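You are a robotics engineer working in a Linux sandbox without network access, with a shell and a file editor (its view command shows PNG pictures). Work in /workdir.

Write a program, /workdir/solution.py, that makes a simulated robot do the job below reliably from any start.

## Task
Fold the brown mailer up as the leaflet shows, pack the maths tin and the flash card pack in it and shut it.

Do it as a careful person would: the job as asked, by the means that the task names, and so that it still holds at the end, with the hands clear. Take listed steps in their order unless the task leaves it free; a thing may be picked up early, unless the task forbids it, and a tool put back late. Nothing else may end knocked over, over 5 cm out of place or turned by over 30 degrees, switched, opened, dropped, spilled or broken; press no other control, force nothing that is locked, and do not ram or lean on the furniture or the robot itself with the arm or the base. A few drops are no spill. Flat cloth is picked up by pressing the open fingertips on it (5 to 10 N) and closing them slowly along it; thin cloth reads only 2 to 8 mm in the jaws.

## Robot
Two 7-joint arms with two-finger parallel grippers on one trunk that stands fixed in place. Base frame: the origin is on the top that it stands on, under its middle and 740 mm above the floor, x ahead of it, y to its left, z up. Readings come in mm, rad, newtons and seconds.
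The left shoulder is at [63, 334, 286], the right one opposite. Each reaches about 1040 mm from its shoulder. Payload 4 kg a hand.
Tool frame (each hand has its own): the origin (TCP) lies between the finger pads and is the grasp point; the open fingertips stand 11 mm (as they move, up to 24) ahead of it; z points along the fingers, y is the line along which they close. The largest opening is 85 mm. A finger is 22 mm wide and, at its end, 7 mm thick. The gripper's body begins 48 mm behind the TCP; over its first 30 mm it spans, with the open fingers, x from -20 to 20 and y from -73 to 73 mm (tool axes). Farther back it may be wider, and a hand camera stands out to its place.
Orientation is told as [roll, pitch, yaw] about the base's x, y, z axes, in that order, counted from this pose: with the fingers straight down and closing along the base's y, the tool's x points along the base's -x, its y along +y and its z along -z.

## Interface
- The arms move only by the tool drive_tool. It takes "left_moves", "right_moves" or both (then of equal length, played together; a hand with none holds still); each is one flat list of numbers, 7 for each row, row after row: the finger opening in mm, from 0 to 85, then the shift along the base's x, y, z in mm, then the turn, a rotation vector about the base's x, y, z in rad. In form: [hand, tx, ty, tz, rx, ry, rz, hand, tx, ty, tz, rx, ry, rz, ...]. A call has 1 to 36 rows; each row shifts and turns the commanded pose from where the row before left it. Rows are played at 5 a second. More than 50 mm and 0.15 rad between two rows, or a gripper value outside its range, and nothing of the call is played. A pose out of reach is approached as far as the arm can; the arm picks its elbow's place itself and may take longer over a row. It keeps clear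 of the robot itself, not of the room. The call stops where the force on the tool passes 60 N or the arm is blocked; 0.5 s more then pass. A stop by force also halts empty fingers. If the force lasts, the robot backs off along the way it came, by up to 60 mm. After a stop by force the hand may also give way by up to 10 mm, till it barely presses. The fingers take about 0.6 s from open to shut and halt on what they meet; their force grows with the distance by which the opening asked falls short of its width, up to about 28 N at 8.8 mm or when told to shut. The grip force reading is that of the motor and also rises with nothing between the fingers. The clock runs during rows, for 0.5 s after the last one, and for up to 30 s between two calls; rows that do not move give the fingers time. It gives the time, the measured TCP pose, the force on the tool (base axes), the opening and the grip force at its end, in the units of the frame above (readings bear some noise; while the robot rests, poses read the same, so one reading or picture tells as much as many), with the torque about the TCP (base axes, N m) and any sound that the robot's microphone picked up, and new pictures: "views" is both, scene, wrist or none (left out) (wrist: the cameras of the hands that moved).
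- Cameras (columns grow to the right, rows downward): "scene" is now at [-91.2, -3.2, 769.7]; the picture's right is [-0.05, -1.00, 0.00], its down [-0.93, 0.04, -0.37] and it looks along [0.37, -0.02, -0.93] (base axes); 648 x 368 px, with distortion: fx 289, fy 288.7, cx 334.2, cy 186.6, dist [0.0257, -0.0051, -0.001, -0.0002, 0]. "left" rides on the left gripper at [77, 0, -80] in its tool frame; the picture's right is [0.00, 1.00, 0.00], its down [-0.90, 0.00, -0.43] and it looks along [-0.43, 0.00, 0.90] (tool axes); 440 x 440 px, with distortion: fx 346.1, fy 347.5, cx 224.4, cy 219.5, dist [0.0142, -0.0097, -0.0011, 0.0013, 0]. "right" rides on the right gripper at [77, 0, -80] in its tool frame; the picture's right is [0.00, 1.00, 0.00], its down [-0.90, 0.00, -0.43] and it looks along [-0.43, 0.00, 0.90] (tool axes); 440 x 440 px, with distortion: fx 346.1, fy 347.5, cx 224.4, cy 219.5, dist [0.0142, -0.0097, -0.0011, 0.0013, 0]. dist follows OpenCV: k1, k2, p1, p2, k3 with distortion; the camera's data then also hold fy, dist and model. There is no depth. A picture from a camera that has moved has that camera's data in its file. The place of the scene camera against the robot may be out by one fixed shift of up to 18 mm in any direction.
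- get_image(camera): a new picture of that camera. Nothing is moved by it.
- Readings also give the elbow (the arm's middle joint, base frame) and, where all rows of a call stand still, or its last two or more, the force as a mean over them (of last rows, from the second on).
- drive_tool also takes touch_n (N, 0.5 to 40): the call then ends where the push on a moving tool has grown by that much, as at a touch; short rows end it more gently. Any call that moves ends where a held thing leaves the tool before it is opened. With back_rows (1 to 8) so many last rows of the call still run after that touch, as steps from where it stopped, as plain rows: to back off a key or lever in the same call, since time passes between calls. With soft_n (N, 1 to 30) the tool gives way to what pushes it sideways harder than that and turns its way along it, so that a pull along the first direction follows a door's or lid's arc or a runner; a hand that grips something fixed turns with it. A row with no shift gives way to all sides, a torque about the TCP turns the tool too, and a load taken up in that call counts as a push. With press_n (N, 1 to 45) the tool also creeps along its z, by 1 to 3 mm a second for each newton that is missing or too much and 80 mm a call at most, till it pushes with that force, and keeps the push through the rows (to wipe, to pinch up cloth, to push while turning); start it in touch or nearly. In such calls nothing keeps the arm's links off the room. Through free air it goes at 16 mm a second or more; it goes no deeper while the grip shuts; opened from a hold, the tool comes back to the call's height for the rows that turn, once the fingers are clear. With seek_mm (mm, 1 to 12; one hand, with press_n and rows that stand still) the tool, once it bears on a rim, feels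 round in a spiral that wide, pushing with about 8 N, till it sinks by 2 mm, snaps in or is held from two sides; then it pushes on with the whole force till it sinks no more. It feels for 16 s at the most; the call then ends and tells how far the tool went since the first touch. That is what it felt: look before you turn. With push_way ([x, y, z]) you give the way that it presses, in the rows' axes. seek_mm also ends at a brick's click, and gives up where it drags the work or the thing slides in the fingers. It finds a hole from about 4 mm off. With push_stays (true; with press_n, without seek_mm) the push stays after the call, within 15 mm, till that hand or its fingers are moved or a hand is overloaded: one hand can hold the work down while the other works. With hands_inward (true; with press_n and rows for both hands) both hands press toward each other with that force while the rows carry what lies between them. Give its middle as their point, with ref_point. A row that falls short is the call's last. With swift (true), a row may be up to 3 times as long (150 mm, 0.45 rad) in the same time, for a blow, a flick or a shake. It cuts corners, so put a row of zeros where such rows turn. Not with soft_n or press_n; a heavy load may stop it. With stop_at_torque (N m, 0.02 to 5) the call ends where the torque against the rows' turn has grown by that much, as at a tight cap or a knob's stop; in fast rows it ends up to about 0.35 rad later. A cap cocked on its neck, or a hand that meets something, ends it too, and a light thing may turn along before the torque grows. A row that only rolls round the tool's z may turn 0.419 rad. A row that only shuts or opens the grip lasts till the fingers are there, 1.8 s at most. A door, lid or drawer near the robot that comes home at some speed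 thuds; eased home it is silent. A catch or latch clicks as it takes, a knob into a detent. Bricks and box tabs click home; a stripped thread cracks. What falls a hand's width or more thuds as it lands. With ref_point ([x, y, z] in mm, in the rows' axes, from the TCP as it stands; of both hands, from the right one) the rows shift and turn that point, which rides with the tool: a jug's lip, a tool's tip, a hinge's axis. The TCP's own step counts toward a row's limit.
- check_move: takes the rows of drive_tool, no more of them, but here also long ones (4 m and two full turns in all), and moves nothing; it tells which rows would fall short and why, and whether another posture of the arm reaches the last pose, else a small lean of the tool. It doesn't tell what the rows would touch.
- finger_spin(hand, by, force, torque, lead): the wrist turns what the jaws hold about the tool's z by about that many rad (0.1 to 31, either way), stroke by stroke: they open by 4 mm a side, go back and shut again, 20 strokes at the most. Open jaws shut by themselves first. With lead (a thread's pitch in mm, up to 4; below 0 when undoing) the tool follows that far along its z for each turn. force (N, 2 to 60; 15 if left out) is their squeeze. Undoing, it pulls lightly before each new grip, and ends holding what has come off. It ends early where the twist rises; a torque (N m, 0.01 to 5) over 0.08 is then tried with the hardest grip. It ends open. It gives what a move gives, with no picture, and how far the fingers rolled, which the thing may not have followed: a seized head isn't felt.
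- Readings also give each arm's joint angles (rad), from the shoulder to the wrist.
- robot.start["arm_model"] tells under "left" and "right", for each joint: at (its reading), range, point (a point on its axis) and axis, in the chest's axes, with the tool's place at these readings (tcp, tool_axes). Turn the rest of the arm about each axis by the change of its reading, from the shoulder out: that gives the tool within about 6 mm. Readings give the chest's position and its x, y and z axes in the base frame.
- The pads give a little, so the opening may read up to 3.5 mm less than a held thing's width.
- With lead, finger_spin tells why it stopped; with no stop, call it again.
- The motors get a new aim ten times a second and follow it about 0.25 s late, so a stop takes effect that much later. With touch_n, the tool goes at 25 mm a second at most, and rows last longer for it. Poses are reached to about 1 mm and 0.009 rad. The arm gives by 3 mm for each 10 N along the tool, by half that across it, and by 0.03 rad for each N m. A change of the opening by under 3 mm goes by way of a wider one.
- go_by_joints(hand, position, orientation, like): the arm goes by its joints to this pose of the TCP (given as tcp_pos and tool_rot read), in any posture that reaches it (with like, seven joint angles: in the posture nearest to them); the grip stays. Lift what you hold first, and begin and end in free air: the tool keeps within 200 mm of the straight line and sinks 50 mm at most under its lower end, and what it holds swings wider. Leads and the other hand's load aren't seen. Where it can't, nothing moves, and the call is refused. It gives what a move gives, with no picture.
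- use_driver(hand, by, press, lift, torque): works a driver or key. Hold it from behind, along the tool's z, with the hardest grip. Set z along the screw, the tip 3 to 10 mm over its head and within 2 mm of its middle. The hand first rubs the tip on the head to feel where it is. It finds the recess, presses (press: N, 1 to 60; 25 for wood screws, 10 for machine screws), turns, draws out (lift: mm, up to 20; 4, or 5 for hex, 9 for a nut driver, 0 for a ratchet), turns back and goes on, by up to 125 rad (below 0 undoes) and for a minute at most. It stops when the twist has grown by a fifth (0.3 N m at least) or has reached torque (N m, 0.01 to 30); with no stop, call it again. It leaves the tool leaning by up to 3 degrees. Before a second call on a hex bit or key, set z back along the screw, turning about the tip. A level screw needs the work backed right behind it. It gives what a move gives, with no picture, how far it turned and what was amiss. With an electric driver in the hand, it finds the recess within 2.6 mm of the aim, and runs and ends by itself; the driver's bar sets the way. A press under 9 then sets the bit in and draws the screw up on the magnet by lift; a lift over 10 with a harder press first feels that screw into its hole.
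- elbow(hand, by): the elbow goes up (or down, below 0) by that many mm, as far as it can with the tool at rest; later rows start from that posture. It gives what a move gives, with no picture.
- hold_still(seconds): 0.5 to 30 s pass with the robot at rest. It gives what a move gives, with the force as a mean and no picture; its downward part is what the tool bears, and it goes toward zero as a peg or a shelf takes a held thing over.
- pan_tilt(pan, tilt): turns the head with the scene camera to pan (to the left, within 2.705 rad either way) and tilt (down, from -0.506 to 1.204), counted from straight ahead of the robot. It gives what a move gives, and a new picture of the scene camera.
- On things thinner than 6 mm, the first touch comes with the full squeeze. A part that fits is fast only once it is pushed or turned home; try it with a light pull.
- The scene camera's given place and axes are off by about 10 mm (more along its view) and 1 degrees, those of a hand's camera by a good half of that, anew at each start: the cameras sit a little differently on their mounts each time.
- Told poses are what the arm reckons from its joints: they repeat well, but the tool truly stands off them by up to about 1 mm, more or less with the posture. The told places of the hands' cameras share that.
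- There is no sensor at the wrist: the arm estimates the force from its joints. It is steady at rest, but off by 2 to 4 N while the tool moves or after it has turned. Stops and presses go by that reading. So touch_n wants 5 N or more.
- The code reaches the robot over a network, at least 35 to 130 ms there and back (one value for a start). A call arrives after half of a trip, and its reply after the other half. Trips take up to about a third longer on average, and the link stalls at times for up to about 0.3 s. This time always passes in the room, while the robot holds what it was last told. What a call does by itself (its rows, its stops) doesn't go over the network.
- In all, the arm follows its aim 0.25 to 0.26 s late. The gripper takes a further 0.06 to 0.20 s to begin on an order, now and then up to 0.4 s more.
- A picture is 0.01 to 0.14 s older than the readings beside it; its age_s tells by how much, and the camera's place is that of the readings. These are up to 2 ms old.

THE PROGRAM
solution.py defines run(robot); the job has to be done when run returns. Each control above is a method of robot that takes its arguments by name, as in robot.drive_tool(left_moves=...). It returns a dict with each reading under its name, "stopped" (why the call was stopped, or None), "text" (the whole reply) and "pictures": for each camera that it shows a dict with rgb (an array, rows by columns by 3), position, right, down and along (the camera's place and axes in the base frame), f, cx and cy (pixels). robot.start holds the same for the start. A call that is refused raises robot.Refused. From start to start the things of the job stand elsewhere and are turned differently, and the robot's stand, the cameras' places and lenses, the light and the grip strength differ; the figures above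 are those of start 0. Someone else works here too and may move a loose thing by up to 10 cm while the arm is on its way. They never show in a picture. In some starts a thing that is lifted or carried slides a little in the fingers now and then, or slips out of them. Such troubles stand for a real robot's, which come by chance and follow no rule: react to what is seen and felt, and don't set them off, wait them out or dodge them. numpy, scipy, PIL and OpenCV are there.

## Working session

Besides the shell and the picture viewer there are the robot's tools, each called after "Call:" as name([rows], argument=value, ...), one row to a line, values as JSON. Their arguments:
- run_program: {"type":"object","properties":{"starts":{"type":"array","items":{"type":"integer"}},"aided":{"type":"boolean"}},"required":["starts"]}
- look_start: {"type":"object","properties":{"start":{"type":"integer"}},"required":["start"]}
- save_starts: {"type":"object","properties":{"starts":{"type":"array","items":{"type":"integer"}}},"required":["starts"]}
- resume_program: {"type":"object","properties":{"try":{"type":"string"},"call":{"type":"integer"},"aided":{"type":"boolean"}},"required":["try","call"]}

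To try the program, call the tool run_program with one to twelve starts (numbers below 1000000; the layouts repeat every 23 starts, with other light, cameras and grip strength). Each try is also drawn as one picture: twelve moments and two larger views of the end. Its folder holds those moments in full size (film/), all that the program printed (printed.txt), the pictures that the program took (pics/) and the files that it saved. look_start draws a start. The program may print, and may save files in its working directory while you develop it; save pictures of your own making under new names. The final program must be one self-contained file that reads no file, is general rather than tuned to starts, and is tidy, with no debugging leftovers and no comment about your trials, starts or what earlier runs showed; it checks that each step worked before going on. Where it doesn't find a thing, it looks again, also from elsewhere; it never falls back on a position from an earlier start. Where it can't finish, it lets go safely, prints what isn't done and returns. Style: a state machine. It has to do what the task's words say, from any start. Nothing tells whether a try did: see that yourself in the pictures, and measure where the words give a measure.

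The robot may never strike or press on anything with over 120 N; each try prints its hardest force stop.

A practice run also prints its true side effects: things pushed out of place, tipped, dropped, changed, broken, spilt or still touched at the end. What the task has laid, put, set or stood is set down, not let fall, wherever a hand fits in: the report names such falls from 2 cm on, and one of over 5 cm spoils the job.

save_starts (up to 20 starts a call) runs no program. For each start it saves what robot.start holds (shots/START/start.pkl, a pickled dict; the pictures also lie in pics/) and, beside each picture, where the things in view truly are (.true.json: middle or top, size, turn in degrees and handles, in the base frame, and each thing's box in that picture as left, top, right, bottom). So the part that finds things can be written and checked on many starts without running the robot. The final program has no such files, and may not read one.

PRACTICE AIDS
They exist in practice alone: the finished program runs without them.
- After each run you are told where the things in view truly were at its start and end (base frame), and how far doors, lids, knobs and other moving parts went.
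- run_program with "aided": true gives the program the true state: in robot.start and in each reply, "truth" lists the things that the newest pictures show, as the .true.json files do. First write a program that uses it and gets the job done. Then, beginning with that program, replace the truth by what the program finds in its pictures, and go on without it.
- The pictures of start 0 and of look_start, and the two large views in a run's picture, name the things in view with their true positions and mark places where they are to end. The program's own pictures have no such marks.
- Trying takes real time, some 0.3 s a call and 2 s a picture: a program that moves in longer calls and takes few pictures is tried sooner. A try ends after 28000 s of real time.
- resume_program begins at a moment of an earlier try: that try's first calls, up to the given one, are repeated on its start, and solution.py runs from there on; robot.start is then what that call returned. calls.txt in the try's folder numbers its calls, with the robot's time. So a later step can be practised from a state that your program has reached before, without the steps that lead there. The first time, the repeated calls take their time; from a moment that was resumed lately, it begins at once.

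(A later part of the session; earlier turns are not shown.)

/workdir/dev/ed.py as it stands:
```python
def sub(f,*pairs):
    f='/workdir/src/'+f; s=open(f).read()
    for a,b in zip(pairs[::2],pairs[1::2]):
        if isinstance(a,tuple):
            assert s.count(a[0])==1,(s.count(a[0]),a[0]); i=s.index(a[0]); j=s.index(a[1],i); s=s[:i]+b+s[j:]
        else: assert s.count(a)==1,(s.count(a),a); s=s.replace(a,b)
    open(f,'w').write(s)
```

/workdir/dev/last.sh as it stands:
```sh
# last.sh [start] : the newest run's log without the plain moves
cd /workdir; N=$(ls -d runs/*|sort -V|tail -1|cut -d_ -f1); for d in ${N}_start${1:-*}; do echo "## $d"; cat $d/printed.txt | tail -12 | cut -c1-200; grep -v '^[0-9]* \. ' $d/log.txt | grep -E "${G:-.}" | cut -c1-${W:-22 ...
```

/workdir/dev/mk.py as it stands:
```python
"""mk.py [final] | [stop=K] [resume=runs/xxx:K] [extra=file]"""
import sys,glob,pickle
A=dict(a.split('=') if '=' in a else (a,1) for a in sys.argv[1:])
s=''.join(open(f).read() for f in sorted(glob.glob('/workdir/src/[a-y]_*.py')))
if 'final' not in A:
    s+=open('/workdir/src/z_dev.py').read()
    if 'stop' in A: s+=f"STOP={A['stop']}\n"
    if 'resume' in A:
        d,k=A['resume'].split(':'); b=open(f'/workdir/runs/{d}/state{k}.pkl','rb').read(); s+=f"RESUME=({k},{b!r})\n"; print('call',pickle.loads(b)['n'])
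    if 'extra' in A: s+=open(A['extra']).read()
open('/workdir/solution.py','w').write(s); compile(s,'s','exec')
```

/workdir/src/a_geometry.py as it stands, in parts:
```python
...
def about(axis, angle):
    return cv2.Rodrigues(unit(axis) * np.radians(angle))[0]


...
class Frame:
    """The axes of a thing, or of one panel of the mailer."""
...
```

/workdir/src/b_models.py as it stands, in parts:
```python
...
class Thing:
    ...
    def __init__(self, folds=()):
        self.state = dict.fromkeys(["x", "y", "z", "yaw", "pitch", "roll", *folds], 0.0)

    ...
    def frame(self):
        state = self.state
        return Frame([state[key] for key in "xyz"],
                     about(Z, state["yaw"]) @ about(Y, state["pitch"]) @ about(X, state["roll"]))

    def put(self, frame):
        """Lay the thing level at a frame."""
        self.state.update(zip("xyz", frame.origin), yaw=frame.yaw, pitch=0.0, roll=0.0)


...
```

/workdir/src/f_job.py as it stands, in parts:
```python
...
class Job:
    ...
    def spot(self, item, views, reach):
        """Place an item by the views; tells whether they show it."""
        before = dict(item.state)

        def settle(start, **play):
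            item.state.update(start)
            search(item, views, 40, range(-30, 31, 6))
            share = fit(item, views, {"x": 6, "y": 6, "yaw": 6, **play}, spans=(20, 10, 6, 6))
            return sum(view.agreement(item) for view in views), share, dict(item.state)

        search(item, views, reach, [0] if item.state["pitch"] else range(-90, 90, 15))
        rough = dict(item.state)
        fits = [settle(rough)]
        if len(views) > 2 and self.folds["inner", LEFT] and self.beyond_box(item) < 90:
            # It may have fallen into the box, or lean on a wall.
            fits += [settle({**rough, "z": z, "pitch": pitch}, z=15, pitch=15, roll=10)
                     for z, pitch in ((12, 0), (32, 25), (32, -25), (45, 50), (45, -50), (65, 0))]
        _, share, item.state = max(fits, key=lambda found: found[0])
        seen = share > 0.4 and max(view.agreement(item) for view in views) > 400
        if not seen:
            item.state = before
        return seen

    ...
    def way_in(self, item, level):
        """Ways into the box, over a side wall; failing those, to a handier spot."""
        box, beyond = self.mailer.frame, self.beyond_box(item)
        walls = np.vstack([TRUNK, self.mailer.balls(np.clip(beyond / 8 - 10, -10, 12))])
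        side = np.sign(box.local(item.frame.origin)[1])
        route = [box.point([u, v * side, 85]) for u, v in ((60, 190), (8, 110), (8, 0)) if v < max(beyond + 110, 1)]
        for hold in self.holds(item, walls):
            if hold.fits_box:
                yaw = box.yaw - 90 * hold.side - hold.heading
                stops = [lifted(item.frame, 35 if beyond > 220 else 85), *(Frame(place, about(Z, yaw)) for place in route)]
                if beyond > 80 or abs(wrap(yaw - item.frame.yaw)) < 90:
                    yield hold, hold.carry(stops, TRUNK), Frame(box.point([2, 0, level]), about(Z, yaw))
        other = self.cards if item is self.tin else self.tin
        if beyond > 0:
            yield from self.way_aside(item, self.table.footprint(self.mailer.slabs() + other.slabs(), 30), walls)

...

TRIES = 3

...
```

Call:
resume_program(try="046_start21", call=194, aided=true)

```text
start 21: the program ran to its end; ended at 799 s after 215 calls; force stops 0; side effects: maths tin was dropped, not set down; maths tin was let fall 8 cm into its place; picture: runs/047_start21/film.png
truly, at the start (base frame, mm): brown mailer middle [236.0, -24.0, 2.0], turned 117.0 degrees; maths tin middle [250.0, -328.0, 9.0], turned 180.0 degrees; brown mailer inside top [232.0, -26.0, 3.0], turned 117.0 degrees; flash card pack middle [307.0, 299.0, 9.0], turned 122.0 degrees; brown mailer left inner wall middle [330.0, -211.0, 2.0], turned to 0.0 degrees (shut 90.0, open 0.0); brown mailer left front ear middle [383.0, -101.0, 2.0], turned to -0.0 degrees (shut 90.0, open 0.0); brown mailer right front ear middle [262.0, 139.0, 2.0], turned to -0.0 degrees (shut 90.0, open 0.0); brown mailer left wall top middle [315.0, -181.0, 2.0], turned to 0.0 degrees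 (shut 90.0, open 0.0); brown mailer front wall middle [323.0, 20.0, 2.0], turned to 0.0 degrees (shut 90.0, open 0.0); brown mailer left outer wall middle [299.0, -149.0, 2.0], turned to 0.0 degrees (shut 90.0, open 0.0); brown mailer right outer wall middle [173.0, 100.0, 2.0], turned to 0.0 degrees (shut 90.0, open 0.0); brown mailer right wall top middle [157.0, 132.0, 2.0], turned to 0.0 degrees (shut 90.0, open 0.0); brown mailer right inner wall middle [142.0, 162.0, 2.0], turned to 0.0 degrees (shut 90.0, open 0.0); brown mailer left back ear middle [210.0, -188.0, 2.0], turned to 0.0 degrees (shut 90.0, open 0.0)
truly, at the end (base frame, mm): brown mailer middle [229.0, 12.0, 2.0], turned 75.0 degrees; maths tin middle [240.0, 15.0, 12.0], turned -105.0 degrees; brown mailer inside top [225.0, 13.0, 3.0], turned 75.0 degrees; flash card pack middle [231.0, 9.0, 29.0], turned 74.0 degrees; brown mailer tuck flap middle [152.0, 32.0, 222.0], turned to -0.0 degrees (shut 90.0, open 0.0); brown mailer lid middle [158.0, 31.0, 129.0], turned to -0.8 degrees (shut 90.0, open 0.0); brown mailer right lid wing middle [189.0, 147.0, 131.0], turned to 1.0 degrees (shut 90.0, open 0.0); brown mailer left lid wing middle [127.0, -86.0, 131.0], turned to 1.1 degrees (shut 90.0, open 0.0); brown mailer right wall top middle [256.0, 113.0, 65.0], turned to 85.1 degrees (shut 90.0, open 0.0); brown mailer front wall middle [296.0, -6.0, 33.0], turned to 85.6 degrees (shut 90.0, open 0.0); brown mailer left wall top middle [202.0, -90.0, 65.0], turned to 82.7 degrees (shut 90.0, open 0.0); brown mailer right front ear middle [294.0, 103.0, 34.0], turned to 89.5 degrees (shut 90.0, open 0.0); brown mailer right inner wall middle [255.0, 110.0, 34.0], turned to 94.2 degrees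 (shut 90.0, open 0.0); brown mailer right outer wall middle [257.0, 116.0, 33.0], turned to 89.6 degrees (shut 90.0, open 0.0); brown mailer back wall middle [163.0, 29.0, 33.0], turned to 87.1 degrees (shut 90.0, open 0.0); brown mailer left front ear middle [239.0, -100.0, 34.0], turned to 89.5 degrees (shut 90.0, open 0.0)
truly, parts that move: brown mailer left inner wall turns from 90 (shut) to 0 (open) degrees: 0 at the start, 0 to 98.5 on the way, 96.6 at the end; brown mailer left front ear turns from 90 (shut) to 0 (open) degrees: -0 at the start, -0 to 89.6 on the way, 89.5 at the end; brown mailer right front ear turns from 90 (shut) to 0 (open) degrees: -0 at the start, -0 to 89.7 on the way, 89.5 at the end; brown mailer left wall top turns from 90 (shut) to 0 (open) degrees: 0 at the start, 0 to 98.3 on the way, 82.7 at the end; brown mailer front wall turns from 90 (shut) to 0 (open) degrees: 0 at the start, 0 to 91.2 on the way, 85.6 at the end; brown mailer left outer wall turns from 90 (shut) to 0 (open) degrees: 0 at the start, 0 to 90 on the way, 89.6 at the end; brown mailer right outer wall turns from 90 (shut) to 0 (open) degrees: 0 at the start, 0 to 90 on the way, 89.6 at the end; brown mailer right wall top turns from 90 (shut) to 0 (open) degrees: 0 at the start, 0 to 98.5 on the way, 85.1 at the end
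Could not pack the maths tin: forced drop
Could not pack the maths tin: forced drop
Could not pack the maths tin: forced drop
Could not pack the maths tin: forced drop
Could not pack the flash cards: forced drop
Could not pack the flash cards: forced drop
The mailer is folded, packed and shut.
```

```bash
cd /workdir; G='SPOT|DROP|!!|MOVED' W=130 sh dev/last.sh | tail -n +8 | head -70
```

```text
The mailer is folded, packed and shut.
201 SPOT maths True 0.78 281,-340,0,0,0,0 err -2,-1,0,0 tilt 0
203 MOVED shift:1228 maths 283,-339,9,-180,0 > 217,-125,93,-105,0
DROP 150
204 MOVED shift:1228 maths 217,-125,93,-105,0 > 205,-158,43,-105,28
228 SPOT maths True 1.00 206,-154,34,-105,29,3 err -1,0,-1,0 tilt 28
234 SPOT maths True 1.00 207,-153,34,-105,29,3 err 0,1,-1,0 tilt 28
236 MOVED shift:1228 maths 205,-158,43,-105,28 > 214,-77,95,-105,3
DROP 95
237 MOVED shift:1228 maths 214,-77,95,-105,3 > 227,-30,45,-105,27
261 SPOT maths True 0.94 225,-34,36,-104,-29,4 err -1,1,-1,1 tilt 27
267 SPOT maths True 0.86 227,-37,36,-105,-29,4 err 0,-2,-1,0 tilt 27
269 MOVED shift:1228 maths 227,-30,45,-105,27 > 226,-32,96,-104,4
DROP 50
270 MOVED shift:1228 maths 226,-32,96,-104,4 > 227,-29,45,-104,27
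294 SPOT maths True 0.94 226,-33,36,-103,-29,5 err -1,1,-1,1 tilt 27
300 SPOT maths True 0.86 227,-35,36,-104,-29,5 err 1,-2,-1,0 tilt 27
302 MOVED shift:1228 maths 227,-29,45,-104,27 > 237,14,95,-105,5
DROP 5
303 MOVED shift:1228 maths 237,14,95,-105,5 > 240,15,12,-105,0
327 SPOT maths True 0.79 241,14,6,-105,-1,19 err -1,0,2,0 tilt 0
334 SPOT flash True 1.00 281,320,0,0,0,0 err 0,0,0,0 tilt 0
335 MOVED shift:1226 flash 281,320,9,180,0 > 281,320,9,-180,0
336 MOVED shift:1228 flash 281,320,9,-180,0 > 265,113,94,75,0
DROP 115
337 MOVED shift:1228 flash 265,113,94,75,0 > 290,203,9,-105,180
361 SPOT flash True 0.98 289,202,0,75,0,0 err -1,-1,0,0 tilt 180
367 SPOT flash True 0.97 288,203,0,75,0,0 err -2,0,0,0 tilt 180
369 MOVED shift:1228 flash 290,203,9,-105,180 > 266,114,93,75,180
370 MOVED shift:1228 flash 266,114,93,75,180 > 251,60,94,75,180
DROP 70
371 MOVED shift:1228 flash 251,60,94,75,180 > 251,60,29,75,180
395 SPOT flash True 0.82 249,61,17,74,-3,2 err -1,1,-3,-1 tilt 180
401 SPOT flash True 0.90 251,63,17,75,-3,2 err 0,3,-3,0 tilt 180
403 MOVED shift:1228 flash 251,60,29,75,180 > 236,7,96,74,176
404 MOVED shift:1231 flash 236,7,96,74,176 > 231,9,43,74,176
405 MOVED shift:1232 flash 231,9,43,74,176 > 231,9,32,74,176
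406 MOVED shift:1234 flash 231,9,32,74,176 > 231,9,29,74,180
408 SPOT flash True 0.99 230,9,20,74,0,0 err -1,0,0,0 tilt 180
```

```bash
cd /workdir; python3 - <<'E'
import sys; sys.path.insert(0,'dev')
from ed import sub
sub('b_models.py','"pitch", "roll", *folds]','"pitch", *folds]','''        return Frame([state[key] for key in "xyz"],
                     about(Z, state["yaw"]) @ about(Y, state["pitch"]) @ about(X, state["roll"]))''','''        return Frame([state[key] for key in "xyz"], about(Z, state["yaw"]) @ about(Y, state["pitch"]))''',', roll=0.0','')
sub('f_job.py',', roll=10','','np.clip(beyond / 8 - 10, -10, 12)','np.clip(beyond / 7 - 15, -15, 12)','(8, 110), (8, 0)','(6, 110), (5, 0)','TRIES = 3','TRIES = 4')
E
python3 dev/mk.py
```

```text
(no output)
```

Call:
run_program(starts=[1,3,4,5,6,7,12,14], aided=true)

```text
start 1: the program ran to its end; ended at 621 s after 309 calls; force stops 0; side effects: none; picture: runs/048_start1/film.png
truly, at the start (base frame, mm): brown mailer middle [222.0, -74.0, 2.0], turned 107.0 degrees; maths tin middle [261.0, -404.0, 9.0], turned -168.0 degrees; brown mailer inside top [218.0, -75.0, 3.0], turned 107.0 degrees; flash card pack middle [247.0, 367.0, 9.0], turned 128.0 degrees; brown mailer right front ear middle [275.0, 83.0, 2.0], turned to -0.0 degrees (shut 90.0, open 0.0); brown mailer left front ear middle [353.0, -175.0, 2.0], turned to -0.0 degrees (shut 90.0, open 0.0); brown mailer front wall middle [315.0, -46.0, 2.0], turned to 0.0 degrees (shut 90.0, open 0.0); brown mailer left inner wall middle [282.0, -274.0, 2.0], turned to 0.0 degrees (shut 90.0, open 0.0); brown mailer left wall top middle [272.0, -241.0, 2.0], turned to 0.0 degrees (shut 90.0, open 0.0); brown mailer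 left outer wall middle [262.0, -208.0, 2.0], turned to 0.0 degrees (shut 90.0, open 0.0); brown mailer right outer wall middle [181.0, 60.0, 2.0], turned to 0.0 degrees (shut 90.0, open 0.0); brown mailer right wall top middle [171.0, 93.0, 2.0], turned to 0.0 degrees (shut 90.0, open 0.0); brown mailer right inner wall middle [161.0, 126.0, 2.0], turned to 0.0 degrees (shut 90.0, open 0.0); brown mailer left back ear middle [168.0, -231.0, 2.0], turned to 0.0 degrees (shut 90.0, open 0.0)
truly, at the end (base frame, mm): brown mailer middle [223.0, 5.0, 2.0], turned 53.0 degrees; brown mailer right wall top middle [286.0, 90.0, 65.0], turned to 80.9 degrees (shut 90.0, open 0.0); brown mailer right outer wall middle [288.0, 92.0, 33.0], turned to 89.6 degrees (shut 90.0, open 0.0); brown mailer right front ear middle [318.0, 66.0, 35.0], turned to 89.7 degrees (shut 90.0, open 0.0); brown mailer right inner wall middle [284.0, 87.0, 35.0], turned to 98.3 degrees (shut 90.0, open 0.0); brown mailer right lid wing middle [277.0, 79.0, 43.0], turned to 103.2 degrees (shut 90.0, open 0.0); brown mailer front wall middle [279.0, -36.0, 33.0], turned to 84.1 degrees (shut 90.0, open 0.0); brown mailer tuck flap middle [274.0, -32.0, 39.0], turned to 88.1 degrees (shut 90.0, open 0.0); brown mailer left front ear middle [193.0, -103.0, 35.0], turned to 89.7 degrees (shut 90.0, open 0.0); brown mailer left wall top middle [161.0, -79.0, 65.0], turned to 80.0 degrees (shut 90.0, open 0.0); brown mailer lid middle [221.0, 7.0, 66.0], turned to 90.3 degrees (shut 90.0, open 0.0); brown mailer left lid wing middle [167.0, -68.0, 43.0], turned to 101.8 degrees (shut 90.0, open 0.0); brown mailer left inner wall middle [163.0, -76.0, 35.0], turned to 99.3 degrees (shut 90.0, open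 0.0); brown mailer left outer wall middle [159.0, -82.0, 33.0], turned to 89.6 degrees (shut 90.0, open 0.0); brown mailer back wall middle [169.0, 45.0, 33.0], turned to 88.4 degrees (shut 90.0, open 0.0)
truly, parts that move: brown mailer right front ear turns from 90 (shut) to 0 (open) degrees: -0 at the start, -0 to 148.3 on the way, 89.7 at the end; brown mailer left front ear turns from 90 (shut) to 0 (open) degrees: -0 at the start, -0 to 153.3 on the way, 89.7 at the end; brown mailer front wall turns from 90 (shut) to 0 (open) degrees: 0 at the start, 0 to 91.1 on the way, 84.1 at the end; brown mailer left inner wall turns from 90 (shut) to 0 (open) degrees: 0 at the start, 0 to 109.2 on the way, 99.3 at the end; brown mailer left wall top turns from 90 (shut) to 0 (open) degrees: 0 at the start, 0 to 99 on the way, 80 at the end; brown mailer left outer wall turns from 90 (shut) to 0 (open) degrees: 0 at the start, 0 to 90.4 on the way, 89.6 at the end; brown mailer right outer wall turns from 90 (shut) to 0 (open) degrees: 0 at the start, 0 to 90.2 on the way, 89.6 at the end; brown mailer right wall top turns from 90 (shut) to 0 (open) degrees: 0 at the start, 0 to 90.2 on the way, 80.9 at the end
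Could not roll the right wall: an inner wall has not come down over the ears
The mailer is folded, packed and shut.

start 3: the program ran to its end; ended at 656 s after 334 calls; force stops 1, the hardest at 64 N; side effects: none; picture: runs/048_start3/film.png
truly, at the start (base frame, mm): brown mailer middle [257.0, 50.0, 2.0], turned 107.0 degrees; maths tin middle [205.0, -326.0, 9.0], turned -59.0 degrees; brown mailer inside top [253.0, 49.0, 3.0], turned 107.0 degrees; flash card pack middle [205.0, 343.0, 9.0], turned 14.0 degrees; brown mailer left front ear middle [389.0, -50.0, 2.0], turned to -0.0 degrees (shut 90.0, open 0.0); brown mailer left inner wall middle [318.0, -150.0, 2.0], turned to 0.0 degrees (shut 90.0, open 0.0); brown mailer left wall top middle [308.0, -117.0, 2.0], turned to 0.0 degrees (shut 90.0, open 0.0); brown mailer left outer wall middle [298.0, -84.0, 2.0], turned to 0.0 degrees (shut 90.0, open 0.0); brown mailer front wall middle [350.0, 79.0, 2.0], turned to 0.0 degrees (shut 90.0, open 0.0); brown mailer right front ear middle [310.0, 207.0, 2.0], turned to -0.0 degrees (shut 90.0, open 0.0); brown mailer right inner wall middle [195.0, 250.0, 2.0], turned to 0.0 degrees (shut 90.0, open 0.0); brown mailer right wall top middle [205.0, 217.0, 2.0], turned to 0.0 degrees (shut 90.0, open 0.0); brown mailer left back ear middle [204.0, -107.0, 2.0], turned to 0.0 degrees (shut 90.0, open 0.0); brown mailer right outer wall middle [216.0, 184.0, 2.0], turned to 0.0 degrees (shut 90.0, open 0.0)
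truly, at the end (base frame, mm): brown mailer middle [241.0, -5.0, 2.0], turned 53.0 degrees; brown mailer right wall top middle [304.0, 79.0, 65.0], turned to 79.9 degrees (shut 90.0, open 0.0); brown mailer right outer wall middle [306.0, 82.0, 33.0], turned to 89.6 degrees (shut 90.0, open 0.0); brown mailer right inner wall middle [301.0, 76.0, 35.0], turned to 99.3 degrees (shut 90.0, open 0.0); brown mailer right lid wing middle [294.0, 70.0, 43.0], turned to 103.1 degrees (shut 90.0, open 0.0); brown mailer right front ear middle [336.0, 55.0, 35.0], turned to 89.6 degrees (shut 90.0, open 0.0); brown mailer front wall middle [297.0, -47.0, 33.0], turned to 84.0 degrees (shut 90.0, open 0.0); brown mailer tuck flap middle [291.0, -42.0, 40.0], turned to 87.0 degrees (shut 90.0, open 0.0); brown mailer left front ear middle [210.0, -113.0, 35.0], turned to 89.7 degrees (shut 90.0, open 0.0); brown mailer left wall top middle [178.0, -90.0, 65.0], turned to 80.2 degrees (shut 90.0, open 0.0); brown mailer left lid wing middle [184.0, -78.0, 43.0], turned to 101.1 degrees (shut 90.0, open 0.0); brown mailer lid middle [237.0, -2.0, 66.0], turned to 91.2 degrees (shut 90.0, open 0.0); brown mailer left inner wall middle [180.0, -87.0, 35.0], turned to 99.1 degrees (shut 90.0, open 0.0); brown mailer left outer wall middle [176.0, -92.0, 33.0], turned to 89.6 degrees (shut 90.0, open 0.0); brown mailer back wall middle [186.0, 35.0, 33.0], turned to 87.2 degrees (shut 90.0, open 0.0)
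truly, parts that move: brown mailer left front ear turns from 90 (shut) to 0 (open) degrees: -0 at the start, -0 to 152.6 on the way, 89.7 at the end; brown mailer left inner wall turns from 90 (shut) to 0 (open) degrees: 0 at the start, 0 to 109.9 on the way, 99.1 at the end; brown mailer left wall top turns from 90 (shut) to 0 (open) degrees: 0 at the start, 0 to 97.9 on the way, 80.2 at the end; brown mailer left outer wall turns from 90 (shut) to 0 (open) degrees: 0 at the start, 0 to 90.1 on the way, 89.6 at the end; brown mailer front wall turns from 90 (shut) to 0 (open) degrees: 0 at the start, 0 to 91.1 on the way, 84 at the end; brown mailer right front ear turns from 90 (shut) to 0 (open) degrees: -0 at the start, -0 to 150.9 on the way, 89.6 at the end; brown mailer right inner wall turns from 90 (shut) to 0 (open) degrees: 0 at the start, -11.3 to 105.9 on the way, 99.3 at the end; brown mailer right wall top turns from 90 (shut) to 0 (open) degrees: 0 at the start, 0 to 87.8 on the way, 79.9 at the end
Could not roll the right wall: an inner wall has not come down over the ears
Could not roll the left wall: stopped in row 17 (left hand): the force on the tool passed its limit at 64 N (the readings are from after the stop); the commanded pose is now the measured one
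The mailer is folded, packed and shut.

start 4: the program ran to its end; ended at 641 s after 315 calls; force stops 0; side effects: none; picture: runs/048_start4/film.png
truly, at the start (base frame, mm): brown mailer middle [196.0, -13.0, 2.0], turned 78.0 degrees; maths tin middle [194.0, -336.0, 9.0], turned -101.0 degrees; brown mailer inside top [192.0, -12.0, 3.0], turned 78.0 degrees; flash card pack middle [193.0, 400.0, 9.0], turned -164.0 degrees; brown mailer left front ear middle [263.0, -165.0, 2.0], turned to -0.0 degrees (shut 90.0, open 0.0); brown mailer right front ear middle [319.0, 99.0, 2.0], turned to -0.0 degrees (shut 90.0, open 0.0); brown mailer right inner wall middle [240.0, 192.0, 2.0], turned to 0.0 degrees (shut 90.0, open 0.0); brown mailer front wall middle [292.0, -33.0, 2.0], turned to 0.0 degrees (shut 90.0, open 0.0); brown mailer right wall top middle [232.0, 158.0, 2.0], turned to 0.0 degrees (shut 90.0, open 0.0); brown mailer right outer wall middle [225.0, 124.0, 2.0], turned to 0.0 degrees (shut 90.0, open 0.0)
truly, at the end (base frame, mm): brown mailer middle [222.0, 5.0, 2.0], turned 53.0 degrees; brown mailer right wall top middle [285.0, 89.0, 65.0], turned to 80.7 degrees (shut 90.0, open 0.0); brown mailer right outer wall middle [287.0, 91.0, 33.0], turned to 89.6 degrees (shut 90.0, open 0.0); brown mailer right front ear middle [317.0, 65.0, 35.0], turned to 89.6 degrees (shut 90.0, open 0.0); brown mailer right inner wall middle [283.0, 86.0, 35.0], turned to 98.6 degrees (shut 90.0, open 0.0); brown mailer right lid wing middle [277.0, 78.0, 43.0], turned to 103.1 degrees (shut 90.0, open 0.0); brown mailer front wall middle [278.0, -37.0, 33.0], turned to 84.1 degrees (shut 90.0, open 0.0); brown mailer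 tuck flap middle [273.0, -33.0, 40.0], turned to 89.6 degrees (shut 90.0, open 0.0); brown mailer left front ear middle [191.0, -103.0, 35.0], turned to 89.8 degrees (shut 90.0, open 0.0); brown mailer left wall top middle [159.0, -80.0, 65.0], turned to 82.3 degrees (shut 90.0, open 0.0); brown mailer lid middle [221.0, 6.0, 66.0], turned to 88.9 degrees (shut 90.0, open 0.0); brown mailer left lid wing middle [167.0, -70.0, 43.0], turned to 101.7 degrees (shut 90.0, open 0.0); brown mailer left inner wall middle [161.0, -77.0, 34.0], turned to 97.0 degrees (shut 90.0, open 0.0); brown mailer left outer wall middle [157.0, -82.0, 33.0], turned to 89.6 degrees (shut 90.0, open 0.0); brown mailer back wall middle [169.0, 44.0, 33.0], turned to 89.6 degrees (shut 90.0, open 0.0)
truly, parts that move: brown mailer left front ear turns from 90 (shut) to 0 (open) degrees: -0 at the start, -0 to 152.5 on the way, 89.8 at the end; brown mailer right front ear turns from 90 (shut) to 0 (open) degrees: -0 at the start, -0 to 149.5 on the way, 89.6 at the end; brown mailer right inner wall turns from 90 (shut) to 0 (open) degrees: 0 at the start, 0 to 106.3 on the way, 98.6 at the end; brown mailer front wall turns from 90 (shut) to 0 (open) degrees: 0 at the start, 0 to 90.9 on the way, 84.1 at the end; brown mailer right wall top turns from 90 (shut) to 0 (open) degrees: 0 at the start, 0 to 90.7 on the way, 80.7 at the end; brown mailer right outer wall turns from 90 (shut) to 0 (open) degrees: 0 at the start, 0 to 90 on the way, 89.6 at the end; brown mailer right back ear turns from 90 (shut) to 0 (open) degrees: 0 at the start, -0.8 to 146.7 on the way, 89.6 at the end; brown mailer back wall turns from 90 (shut) to 0 (open) degrees: 0 at the start, 0 to 134.8 on the way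, 89.6 at the end
Could not roll the right wall: an inner wall has not come down over the ears
The mailer is folded, packed and shut.

start 5: the program ran to its end; ended at 645 s after 308 calls; force stops 0; side effects: none; picture: runs/048_start5/film.png
truly, at the start (base frame, mm): brown mailer middle [256.0, 94.0, 2.0], turned 65.0 degrees; maths tin middle [249.0, -200.0, 9.0], turned -146.0 degrees; brown mailer inside top [253.0, 96.0, 3.0], turned 65.0 degrees; flash card pack middle [255.0, 473.0, 9.0], turned -67.0 degrees; brown mailer front wall middle [345.0, 52.0, 2.0], turned to 0.0 degrees (shut 90.0, open 0.0); brown mailer left front ear middle [286.0, -69.0, 2.0], turned to -0.0 degrees (shut 90.0, open 0.0); brown mailer right inner wall middle [346.0, 283.0, 2.0], turned to 0.0 degrees (shut 90.0, open 0.0); brown mailer left outer wall middle [196.0, -32.0, 2.0], turned to 0.0 degrees (shut 90.0, open 0.0); brown mailer left wall top middle [181.0, -64.0, 2.0], turned to 0.0 degrees (shut 90.0, open 0.0); brown mailer right wall top middle [331.0, 252.0, 2.0], turned to 0.0 degrees (shut 90.0, open 0.0); brown mailer right front ear middle [402.0, 175.0, 2.0], turned to -0.0 degrees (shut 90.0, open 0.0); brown mailer left inner wall middle [167.0, -95.0, 2.0], turned to 0.0 degrees (shut 90.0, open 0.0); brown mailer right outer wall middle [316.0, 221.0, 2.0], turned to 0.0 degrees (shut 90.0, open 0.0); brown mailer back wall middle [168.0, 136.0, 2.0], turned to -0.0 degrees (shut 90.0, open 0.0); brown mailer left back ear middle [111.0, 14.0, 2.0], turned to 0.0 degrees (shut 90.0, open 0.0); brown mailer right back ear middle [227.0, 258.0, 2.0], turned to 0.0 degrees (shut 90.0, open 0.0)
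truly, at the end (base frame, mm): brown mailer middle [250.0, -10.0, 2.0], turned 53.0 degrees; brown mailer right wall top middle [344.0, 113.0, 48.0], turned to 45.1 degrees (shut 90.0, open 0.0); brown mailer right inner wall middle [328.0, 91.0, 66.0], turned to 63.5 degrees (shut 90.0, open 0.0); brown mailer right outer wall middle [330.0, 94.0, 23.0], turned to 42.7 degrees (shut 90.0, open 0.0); brown mailer right back ear middle [286.0, 96.0, 31.0], turned to 87.8 degrees (shut 90.0, open 0.0); brown mailer right front ear middle [348.0, 52.0, 35.0], turned to 83.5 degrees (shut 90.0, open 0.0); brown mailer tuck flap middle [302.0, -49.0, 54.0], turned to 94.8 degrees (shut 90.0, open 0.0); brown mailer front wall middle [306.0, -53.0, 33.0], turned to 83.8 degrees (shut 90.0, open 0.0); brown mailer left front ear middle [219.0, -118.0, 35.0], turned to 90.0 degrees (shut 90.0, open 0.0); brown mailer left wall top middle [187.0, -94.0, 65.0], turned to 77.6 degrees (shut 90.0, open 0.0); brown mailer left lid wing middle [198.0, -86.0, 51.0], turned to 101.7 degrees (shut 90.0, open 0.0); brown mailer lid middle [250.0, -10.0, 73.0], turned to 81.1 degrees (shut 90.0, open 0.0); brown mailer left inner wall middle [189.0, -91.0, 35.0], turned to 101.6 degrees (shut 90.0, open 0.0); brown mailer left outer wall middle [185.0, -97.0, 33.0], turned to 89.7 degrees (shut 90.0, open 0.0); brown mailer back wall middle [198.0, 29.0, 33.0], turned to 91.2 degrees (shut 90.0, open 0.0)
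truly, parts that move: brown mailer front wall turns from 90 (shut) to 0 (open) degrees: 0 at the start, 0 to 90.4 on the way, 83.8 at the end; brown mailer left front ear turns from 90 (shut) to 0 (open) degrees: -0 at the start, -0 to 148.2 on the way, 90 at the end; brown mailer right inner wall turns from 90 (shut) to 0 (open) degrees: 0 at the start, 0 to 110.2 on the way, 63.5 at the end; brown mailer left outer wall turns from 90 (shut) to 0 (open) degrees: 0 at the start, 0 to 90.3 on the way, 89.7 at the end; brown mailer left wall top turns from 90 (shut) to 0 (open) degrees: 0 at the start, 0 to 86.1 on the way, 77.6 at the end; brown mailer right wall top turns from 90 (shut) to 0 (open) degrees: 0 at the start, 0 to 84.6 on the way, 45.1 at the end; brown mailer right front ear turns from 90 (shut) to 0 (open) degrees: -0 at the start, -0 to 152.7 on the way, 83.5 at the end; brown mailer left inner wall turns from 90 (shut) to 0 (open) degrees: 0 at the start, 0 to 109.1 on the way, 101.6 at the end
Could not pack the flash cards: the flash card pack is not between the fingers
The mailer is folded, packed and shut.

start 6: the program ran to its end; ended at 565 s after 277 calls; force stops 1, the hardest at 60 N; side effects: none; picture: runs/048_start6/film.png
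truly, at the start (base frame, mm): brown mailer middle [211.0, 50.0, 2.0], turned 96.0 degrees; maths tin middle [217.0, -380.0, 9.0], turned 85.0 degrees; brown mailer inside top [207.0, 49.0, 3.0], turned 96.0 degrees; flash card pack middle [216.0, 397.0, 9.0], turned -144.0 degrees; brown mailer left front ear middle [320.0, -75.0, 2.0], turned to -0.0 degrees (shut 90.0, open 0.0); brown mailer left wall top middle [228.0, -124.0, 2.0], turned to 0.0 degrees (shut 90.0, open 0.0); brown mailer front wall middle [308.0, 59.0, 2.0], turned to 0.0 degrees (shut 90.0, open 0.0); brown mailer left inner wall middle [231.0, -158.0, 2.0], turned to 0.0 degrees (shut 90.0, open 0.0); brown mailer left outer wall middle [224.0, -90.0, 2.0], turned to 0.0 degrees (shut 90.0, open 0.0); brown mailer right front ear middle [294.0, 193.0, 2.0], turned to -0.0 degrees (shut 90.0, open 0.0); brown mailer left back ear middle [128.0, -94.0, 2.0], turned to 0.0 degrees (shut 90.0, open 0.0); brown mailer right wall top middle [194.0, 224.0, 2.0], turned to 0.0 degrees (shut 90.0, open 0.0); brown mailer right inner wall middle [191.0, 258.0, 2.0], turned to 0.0 degrees (shut 90.0, open 0.0); brown mailer right outer wall middle [198.0, 189.0, 2.0], turned to 0.0 degrees (shut 90.0, open 0.0); brown mailer back wall middle [113.0, 40.0, 2.0], turned to -0.0 degrees (shut 90.0, open 0.0)
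truly, at the end (base frame, mm): brown mailer middle [234.0, 2.0, 2.0], turned 53.0 degrees; brown mailer right wall top middle [297.0, 86.0, 65.0], turned to 80.8 degrees (shut 90.0, open 0.0); brown mailer right outer wall middle [299.0, 88.0, 33.0], turned to 89.6 degrees (shut 90.0, open 0.0); brown mailer right inner wall middle [295.0, 83.0, 35.0], turned to 98.5 degrees (shut 90.0, open 0.0); brown mailer right lid wing middle [288.0, 76.0, 43.0], turned to 103.2 degrees (shut 90.0, open 0.0); brown mailer right front ear middle [329.0, 61.0, 35.0], turned to 89.7 degrees (shut 90.0, open 0.0); brown mailer front wall middle [289.0, -40.0, 33.0], turned to 84.1 degrees (shut 90.0, open 0.0); brown mailer tuck flap middle [284.0, -36.0, 40.0], turned to 87.9 degrees (shut 90.0, open 0.0); brown mailer left front ear middle [202.0, -106.0, 35.0], turned to 89.7 degrees (shut 90.0, open 0.0); brown mailer left wall top middle [170.0, -82.0, 65.0], turned to 81.1 degrees (shut 90.0, open 0.0); brown mailer lid middle [231.0, 4.0, 66.0], turned to 90.5 degrees (shut 90.0, open 0.0); brown mailer left lid wing middle [177.0, -71.0, 43.0], turned to 101.3 degrees (shut 90.0, open 0.0); brown mailer left inner wall middle [172.0, -79.0, 35.0], turned to 98.2 degrees (shut 90.0, open 0.0); brown mailer left outer wall middle [168.0, -85.0, 33.0], turned to 89.6 degrees (shut 90.0, open 0.0); brown mailer back wall middle [180.0, 42.0, 33.0], turned to 88.1 degrees (shut 90.0, open 0.0)
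truly, parts that move: brown mailer left front ear turns from 90 (shut) to 0 (open) degrees: -0 at the start, -0 to 150.2 on the way, 89.7 at the end; brown mailer left wall top turns from 90 (shut) to 0 (open) degrees: 0 at the start, 0 to 98.5 on the way, 81.1 at the end; brown mailer front wall turns from 90 (shut) to 0 (open) degrees: 0 at the start, 0 to 90.3 on the way, 84.1 at the end; brown mailer left inner wall turns from 90 (shut) to 0 (open) degrees: 0 at the start, 0 to 99.5 on the way, 98.2 at the end; brown mailer left outer wall turns from 90 (shut) to 0 (open) degrees: 0 at the start, 0 to 90 on the way, 89.6 at the end; brown mailer right front ear turns from 90 (shut) to 0 (open) degrees: -0 at the start, -0 to 151.8 on the way, 89.7 at the end; brown mailer left back ear turns from 90 (shut) to 0 (open) degrees: 0 at the start, 0 to 145.4 on the way, 89.6 at the end; brown mailer right wall top turns from 90 (shut) to 0 (open) degrees: 0 at the start, 0 to 94.7 on the way, 80.8 at the end
Could not raise the front wall: stopped in row 3 (right hand): the force on the tool passed its limit at 60 N (the readings are from after the stop); the commanded pose is now the measured one
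The mailer is folded, packed and shut.

start 7: the program ran to its end; ended at 581 s after 276 calls; force stops 0; side effects: none; picture: runs/048_start7/film.png
truly, at the start (base frame, mm): brown mailer middle [158.0, 3.0, 2.0], turned 106.0 degrees; maths tin middle [240.0, -347.0, 9.0], turned 147.0 degrees; brown mailer inside top [154.0, 2.0, 3.0], turned 106.0 degrees; flash card pack middle [207.0, 407.0, 9.0], turned -49.0 degrees; brown mailer left front ear middle [289.0, -99.0, 2.0], turned to -0.0 degrees (shut 90.0, open 0.0); brown mailer right front ear middle [213.0, 160.0, 2.0], turned to -0.0 degrees (shut 90.0, open 0.0); brown mailer left inner wall middle [217.0, -198.0, 2.0], turned to 0.0 degrees (shut 90.0, open 0.0); brown mailer left wall top middle [207.0, -165.0, 2.0], turned to 0.0 degrees (shut 90.0, open 0.0); brown mailer left outer wall middle [197.0, -131.0, 2.0], turned to 0.0 degrees (shut 90.0, open 0.0); brown mailer front wall middle [252.0, 30.0, 2.0], turned to 0.0 degrees (shut 90.0, open 0.0)
truly, at the end (base frame, mm): brown mailer middle [236.0, -4.0, 2.0], turned 55.0 degrees; brown mailer right wall top middle [296.0, 83.0, 65.0], turned to 80.4 degrees (shut 90.0, open 0.0); brown mailer right outer wall middle [298.0, 85.0, 33.0], turned to 89.6 degrees (shut 90.0, open 0.0); brown mailer right inner wall middle [294.0, 80.0, 35.0], turned to 98.9 degrees (shut 90.0, open 0.0); brown mailer right lid wing middle [290.0, 70.0, 44.0], turned to 103.2 degrees (shut 90.0, open 0.0); brown mailer right front ear middle [328.0, 60.0, 35.0], turned to 89.9 degrees (shut 90.0, open 0.0); brown mailer tuck flap middle [289.0, -40.0, 40.0], turned to 91.5 degrees (shut 90.0, open 0.0); brown mailer front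 wall middle [293.0, -43.0, 33.0], turned to 84.0 degrees (shut 90.0, open 0.0); brown mailer left front ear middle [208.0, -112.0, 35.0], turned to 89.9 degrees (shut 90.0, open 0.0); brown mailer left wall top middle [176.0, -90.0, 65.0], turned to 79.8 degrees (shut 90.0, open 0.0); brown mailer left lid wing middle [185.0, -81.0, 43.0], turned to 101.2 degrees (shut 90.0, open 0.0); brown mailer lid middle [236.0, -3.0, 66.0], turned to 87.1 degrees (shut 90.0, open 0.0); brown mailer left inner wall middle [178.0, -87.0, 35.0], turned to 99.5 degrees (shut 90.0, open 0.0); brown mailer left outer wall middle [174.0, -93.0, 33.0], turned to 89.6 degrees (shut 90.0, open 0.0); brown mailer back wall middle [182.0, 34.0, 33.0], turned to 91.2 degrees (shut 90.0, open 0.0)
truly, parts that move: brown mailer left front ear turns from 90 (shut) to 0 (open) degrees: -0 at the start, -0 to 151.5 on the way, 89.9 at the end; brown mailer right front ear turns from 90 (shut) to 0 (open) degrees: -0 at the start, -0 to 152.5 on the way, 89.9 at the end; brown mailer left inner wall turns from 90 (shut) to 0 (open) degrees: 0 at the start, 0 to 103.9 on the way, 99.5 at the end; brown mailer left wall top turns from 90 (shut) to 0 (open) degrees: 0 at the start, 0 to 91.8 on the way, 79.8 at the end; brown mailer left outer wall turns from 90 (shut) to 0 (open) degrees: 0 at the start, 0 to 89.8 on the way, 89.6 at the end; brown mailer front wall turns from 90 (shut) to 0 (open) degrees: 0 at the start, 0 to 90.4 on the way, 84 at the end; brown mailer right outer wall turns from 90 (shut) to 0 (open) degrees: 0 at the start, 0 to 90.2 on the way, 89.6 at the end; brown mailer right wall top turns from 90 (shut) to 0 (open) degrees: 0 at the start, 0 to 90.1 on the way, 80.4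 at the end
The mailer is folded, packed and shut.

start 12: the program ran to its end; ended at 542 s after 267 calls; force stops 0; side effects: none; picture: runs/048_start12/film.png
truly, at the start (base frame, mm): brown mailer middle [277.0, 90.0, 2.0], turned 107.0 degrees; maths tin middle [68.0, -205.0, 9.0], turned 10.0 degrees; brown mailer inside top [274.0, 89.0, 3.0], turned 107.0 degrees; flash card pack middle [339.0, 395.0, 9.0], turned 94.0 degrees; brown mailer left front ear middle [410.0, -10.0, 2.0], turned to -0.0 degrees (shut 90.0, open 0.0); brown mailer left outer wall middle [319.0, -44.0, 2.0], turned to 0.0 degrees (shut 90.0, open 0.0); brown mailer left wall top middle [329.0, -77.0, 2.0], turned to 0.0 degrees (shut 90.0, open 0.0); brown mailer left inner wall middle [340.0, -110.0, 2.0], turned to 0.0 degrees (shut 90.0, open 0.0); brown mailer front wall middle [371.0, 119.0, 2.0], turned to 0.0 degrees (shut 90.0, open 0.0); brown mailer left back ear middle [225.0, -68.0, 2.0], turned to 0.0 degrees (shut 90.0, open 0.0); brown mailer back wall middle [184.0, 61.0, 2.0], turned to -0.0 degrees (shut 90.0, open 0.0); brown mailer right front ear middle [330.0, 247.0, 2.0], turned to -0.0 degrees (shut 90.0, open 0.0); brown mailer left lid wing middle [126.0, -83.0, 2.0], turned to 0.0 degrees (shut 90.0, open 0.0); brown mailer right outer wall middle [236.0, 224.0, 2.0], turned to 0.0 degrees (shut 90.0, open 0.0); brown mailer lid middle [92.0, 32.0, 2.0], turned to -0.0 degrees (shut 90.0, open 0.0); brown mailer right wall top middle [226.0, 257.0, 2.0], turned to 0.0 degrees (shut 90.0, open 0.0)
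truly, at the end (base frame, mm): brown mailer middle [231.0, 3.0, 2.0], turned 54.0 degrees; brown mailer right wall top middle [293.0, 88.0, 65.0], turned to 81.4 degrees (shut 90.0, open 0.0); brown mailer right outer wall middle [295.0, 91.0, 33.0], turned to 89.6 degrees (shut 90.0, open 0.0); brown mailer right inner wall middle [291.0, 85.0, 35.0], turned to 97.8 degrees (shut 90.0, open 0.0); brown mailer right front ear middle [325.0, 64.0, 35.0], turned to 89.7 degrees (shut 90.0, open 0.0); brown mailer right lid wing middle [286.0, 76.0, 44.0], turned to 103.2 degrees (shut 90.0, open 0.0); brown mailer tuck flap middle [283.0, -35.0, 40.0], turned to 90.4 degrees (shut 90.0, open 0.0); brown mailer front wall middle [287.0, -38.0, 33.0], turned to 84.1 degrees (shut 90.0, open 0.0); brown mailer left front ear middle [202.0, -106.0, 35.0], turned to 89.8 degrees (shut 90.0, open 0.0); brown mailer left wall top middle [169.0, -83.0, 65.0], turned to 82.8 degrees (shut 90.0, open 0.0); brown mailer lid middle [230.0, 3.0, 67.0], turned to 88.1 degrees (shut 90.0, open 0.0); brown mailer left lid wing middle [178.0, -73.0, 43.0], turned to 101.5 degrees (shut 90.0, open 0.0); brown mailer left inner wall middle [172.0, -80.0, 34.0], turned to 96.5 degrees (shut 90.0, open 0.0); brown mailer left outer wall middle [167.0, -85.0, 33.0], turned to 89.6 degrees (shut 90.0, open 0.0); brown mailer back wall middle [177.0, 42.0, 33.0], turned to 90.2 degrees (shut 90.0, open 0.0)
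truly, parts that move: brown mailer left front ear turns from 90 (shut) to 0 (open) degrees: -0 at the start, -0 to 152.5 on the way, 89.8 at the end; brown mailer left outer wall turns from 90 (shut) to 0 (open) degrees: 0 at the start, 0 to 90 on the way, 89.6 at the end; brown mailer left wall top turns from 90 (shut) to 0 (open) degrees: 0 at the start, 0 to 98.7 on the way, 82.8 at the end; brown mailer left inner wall turns from 90 (shut) to 0 (open) degrees: 0 at the start, 0 to 97.9 on the way, 96.5 at the end; brown mailer front wall turns from 90 (shut) to 0 (open) degrees: 0 at the start, 0 to 91.2 on the way, 84.1 at the end; brown mailer left back ear turns from 90 (shut) to 0 (open) degrees: 0 at the start, -1.4 to 143.3 on the way, 89.6 at the end; brown mailer back wall turns from 90 (shut) to 0 (open) degrees: -0 at the start, -0 to 135.3 on the way, 90.2 at the end; brown mailer right front ear turns from 90 (shut) to 0 (open) degrees: -0 at the start, -0 to 151.4 on the way, 89.7 at the end
The mailer is folded, packed and shut.

start 14: the program ran to its end; ended at 600 s after 285 calls; force stops 1, the hardest at 60 N; side effects: none; picture: runs/048_start14/film.png
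truly, at the start (base frame, mm): brown mailer middle [205.0, 183.0, 2.0], turned 80.0 degrees; maths tin middle [174.0, -182.0, 9.0], turned -56.0 degrees; brown mailer inside top [201.0, 183.0, 3.0], turned 80.0 degrees; flash card pack middle [229.0, 561.0, 9.0], turned 25.0 degrees; brown mailer left front ear middle [277.0, 33.0, 2.0], turned to -0.0 degrees (shut 90.0, open 0.0); brown mailer front wall middle [302.0, 166.0, 2.0], turned to 0.0 degrees (shut 90.0, open 0.0); brown mailer left outer wall middle [181.0, 45.0, 2.0], turned to 0.0 degrees (shut 90.0, open 0.0); brown mailer left wall top middle [175.0, 11.0, 2.0], turned to 0.0 degrees (shut 90.0, open 0.0); brown mailer left inner wall middle [169.0, -23.0, 2.0], turned to 0.0 degrees (shut 90.0, open 0.0); brown mailer right front ear middle [324.0, 299.0, 2.0], turned to -0.0 degrees (shut 90.0, open 0.0); brown mailer left back ear middle [87.0, 67.0, 2.0], turned to 0.0 degrees (shut 90.0, open 0.0); brown mailer back wall middle [109.0, 200.0, 2.0], turned to -0.0 degrees (shut 90.0, open 0.0); brown mailer right outer wall middle [229.0, 321.0, 2.0], turned to 0.0 degrees (shut 90.0, open 0.0); brown mailer right wall top middle [235.0, 355.0, 2.0], turned to 0.0 degrees (shut 90.0, open 0.0)
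truly, at the end (base frame, mm): brown mailer middle [227.0, -12.0, 2.0], turned 105.0 degrees; maths tin middle [278.0, -340.0, 9.0], turned 0.0 degrees; brown mailer inside top [223.0, -13.0, 3.0], turned 105.0 degrees; brown mailer tuck flap middle [95.0, -47.0, 211.0], turned to 0.1 degrees (shut 90.0, open 0.0); brown mailer left lid wing middle [155.0, -156.0, 125.0], turned to 1.0 degrees (shut 90.0, open 0.0); brown mailer right lid wing middle [92.0, 77.0, 125.0], turned to 0.9 degrees (shut 90.0, open 0.0); brown mailer left inner wall middle [262.0, -140.0, 68.0], turned to 47.0 degrees (shut 90.0, open 0.0); brown mailer lid middle [124.0, -40.0, 123.0], turned to -0.6 degrees (shut 90.0, open 0.0); brown mailer left wall top middle [268.0, -163.0, 45.0], turned to 54.3 degrees (shut 90.0, open 0.0); brown mailer left back ear middle [210.0, -134.0, 39.0], turned to 73.7 degrees (shut 90.0, open 0.0); brown mailer left front ear middle [316.0, -104.0, 43.0], turned to 75.3 degrees (shut 90.0, open 0.0); brown mailer right front ear middle [258.0, 109.0, 44.0], turned to 83.7 degrees (shut 90.0, open 0.0); brown mailer right back ear middle [152.0, 82.0, 39.0], turned to 79.8 degrees (shut 90.0, open 0.0); brown mailer left outer wall middle [262.0, -140.0, 22.0], turned to 39.2 degrees (shut 90.0, open 0.0); brown mailer right wall top middle [182.0, 155.0, 20.0], turned to 0.1 degrees (shut 90.0, open 0.0); brown mailer right inner wall middle [173.0, 186.0, 30.0], turned to 0.3 degrees (shut 90.0, open 0.0)
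truly, parts that move: brown mailer left front ear turns from 90 (shut) to 0 (open) degrees: -0 at the start, -0 to 152.2 on the way, 75.3 at the end; brown mailer front wall turns from 90 (shut) to 0 (open) degrees: 0 at the start, 0 to 90.7 on the way, 52.4 at the end; brown mailer left outer wall turns from 90 (shut) to 0 (open) degrees: 0 at the start, 0 to 89.6 on the way, 39.2 at the end; brown mailer left wall top turns from 90 (shut) to 0 (open) degrees: 0 at the start, 0 to 98 on the way, 54.3 at the end; brown mailer left inner wall turns from 90 (shut) to 0 (open) degrees: 0 at the start, 0 to 74.8 on the way, 47 at the end; brown mailer right front ear turns from 90 (shut) to 0 (open) degrees: -0 at the start, -0 to 153.4 on the way, 83.7 at the end; brown mailer left back ear turns from 90 (shut) to 0 (open) degrees: 0 at the start, -0.3 to 145.6 on the way, 73.7 at the end; brown mailer back wall turns from 90 (shut) to 0 (open) degrees: -0 at the start, -0 to 134.4 on the way, 71.9 at the end
Could not make room: the maths tin is not between the fingers
Could not roll the right wall: an inner wall has not come down over the ears
Could not roll the right wall: stopped in row 19 (right hand): the force on the tool passed its limit at 60 N (the readings are from after the stop); the commanded pose is now the measured one
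Could not roll the right wall: an inner wall has not come down over the ears
Could not roll the right wall: an inner wall has not come down over the ears
Not done: roll the right wall, roll the left wall, seat the tabs, pack the maths tin, pack the flash cards, fold the right wing, fold the left wing and the tuck flap, shut the lid
```

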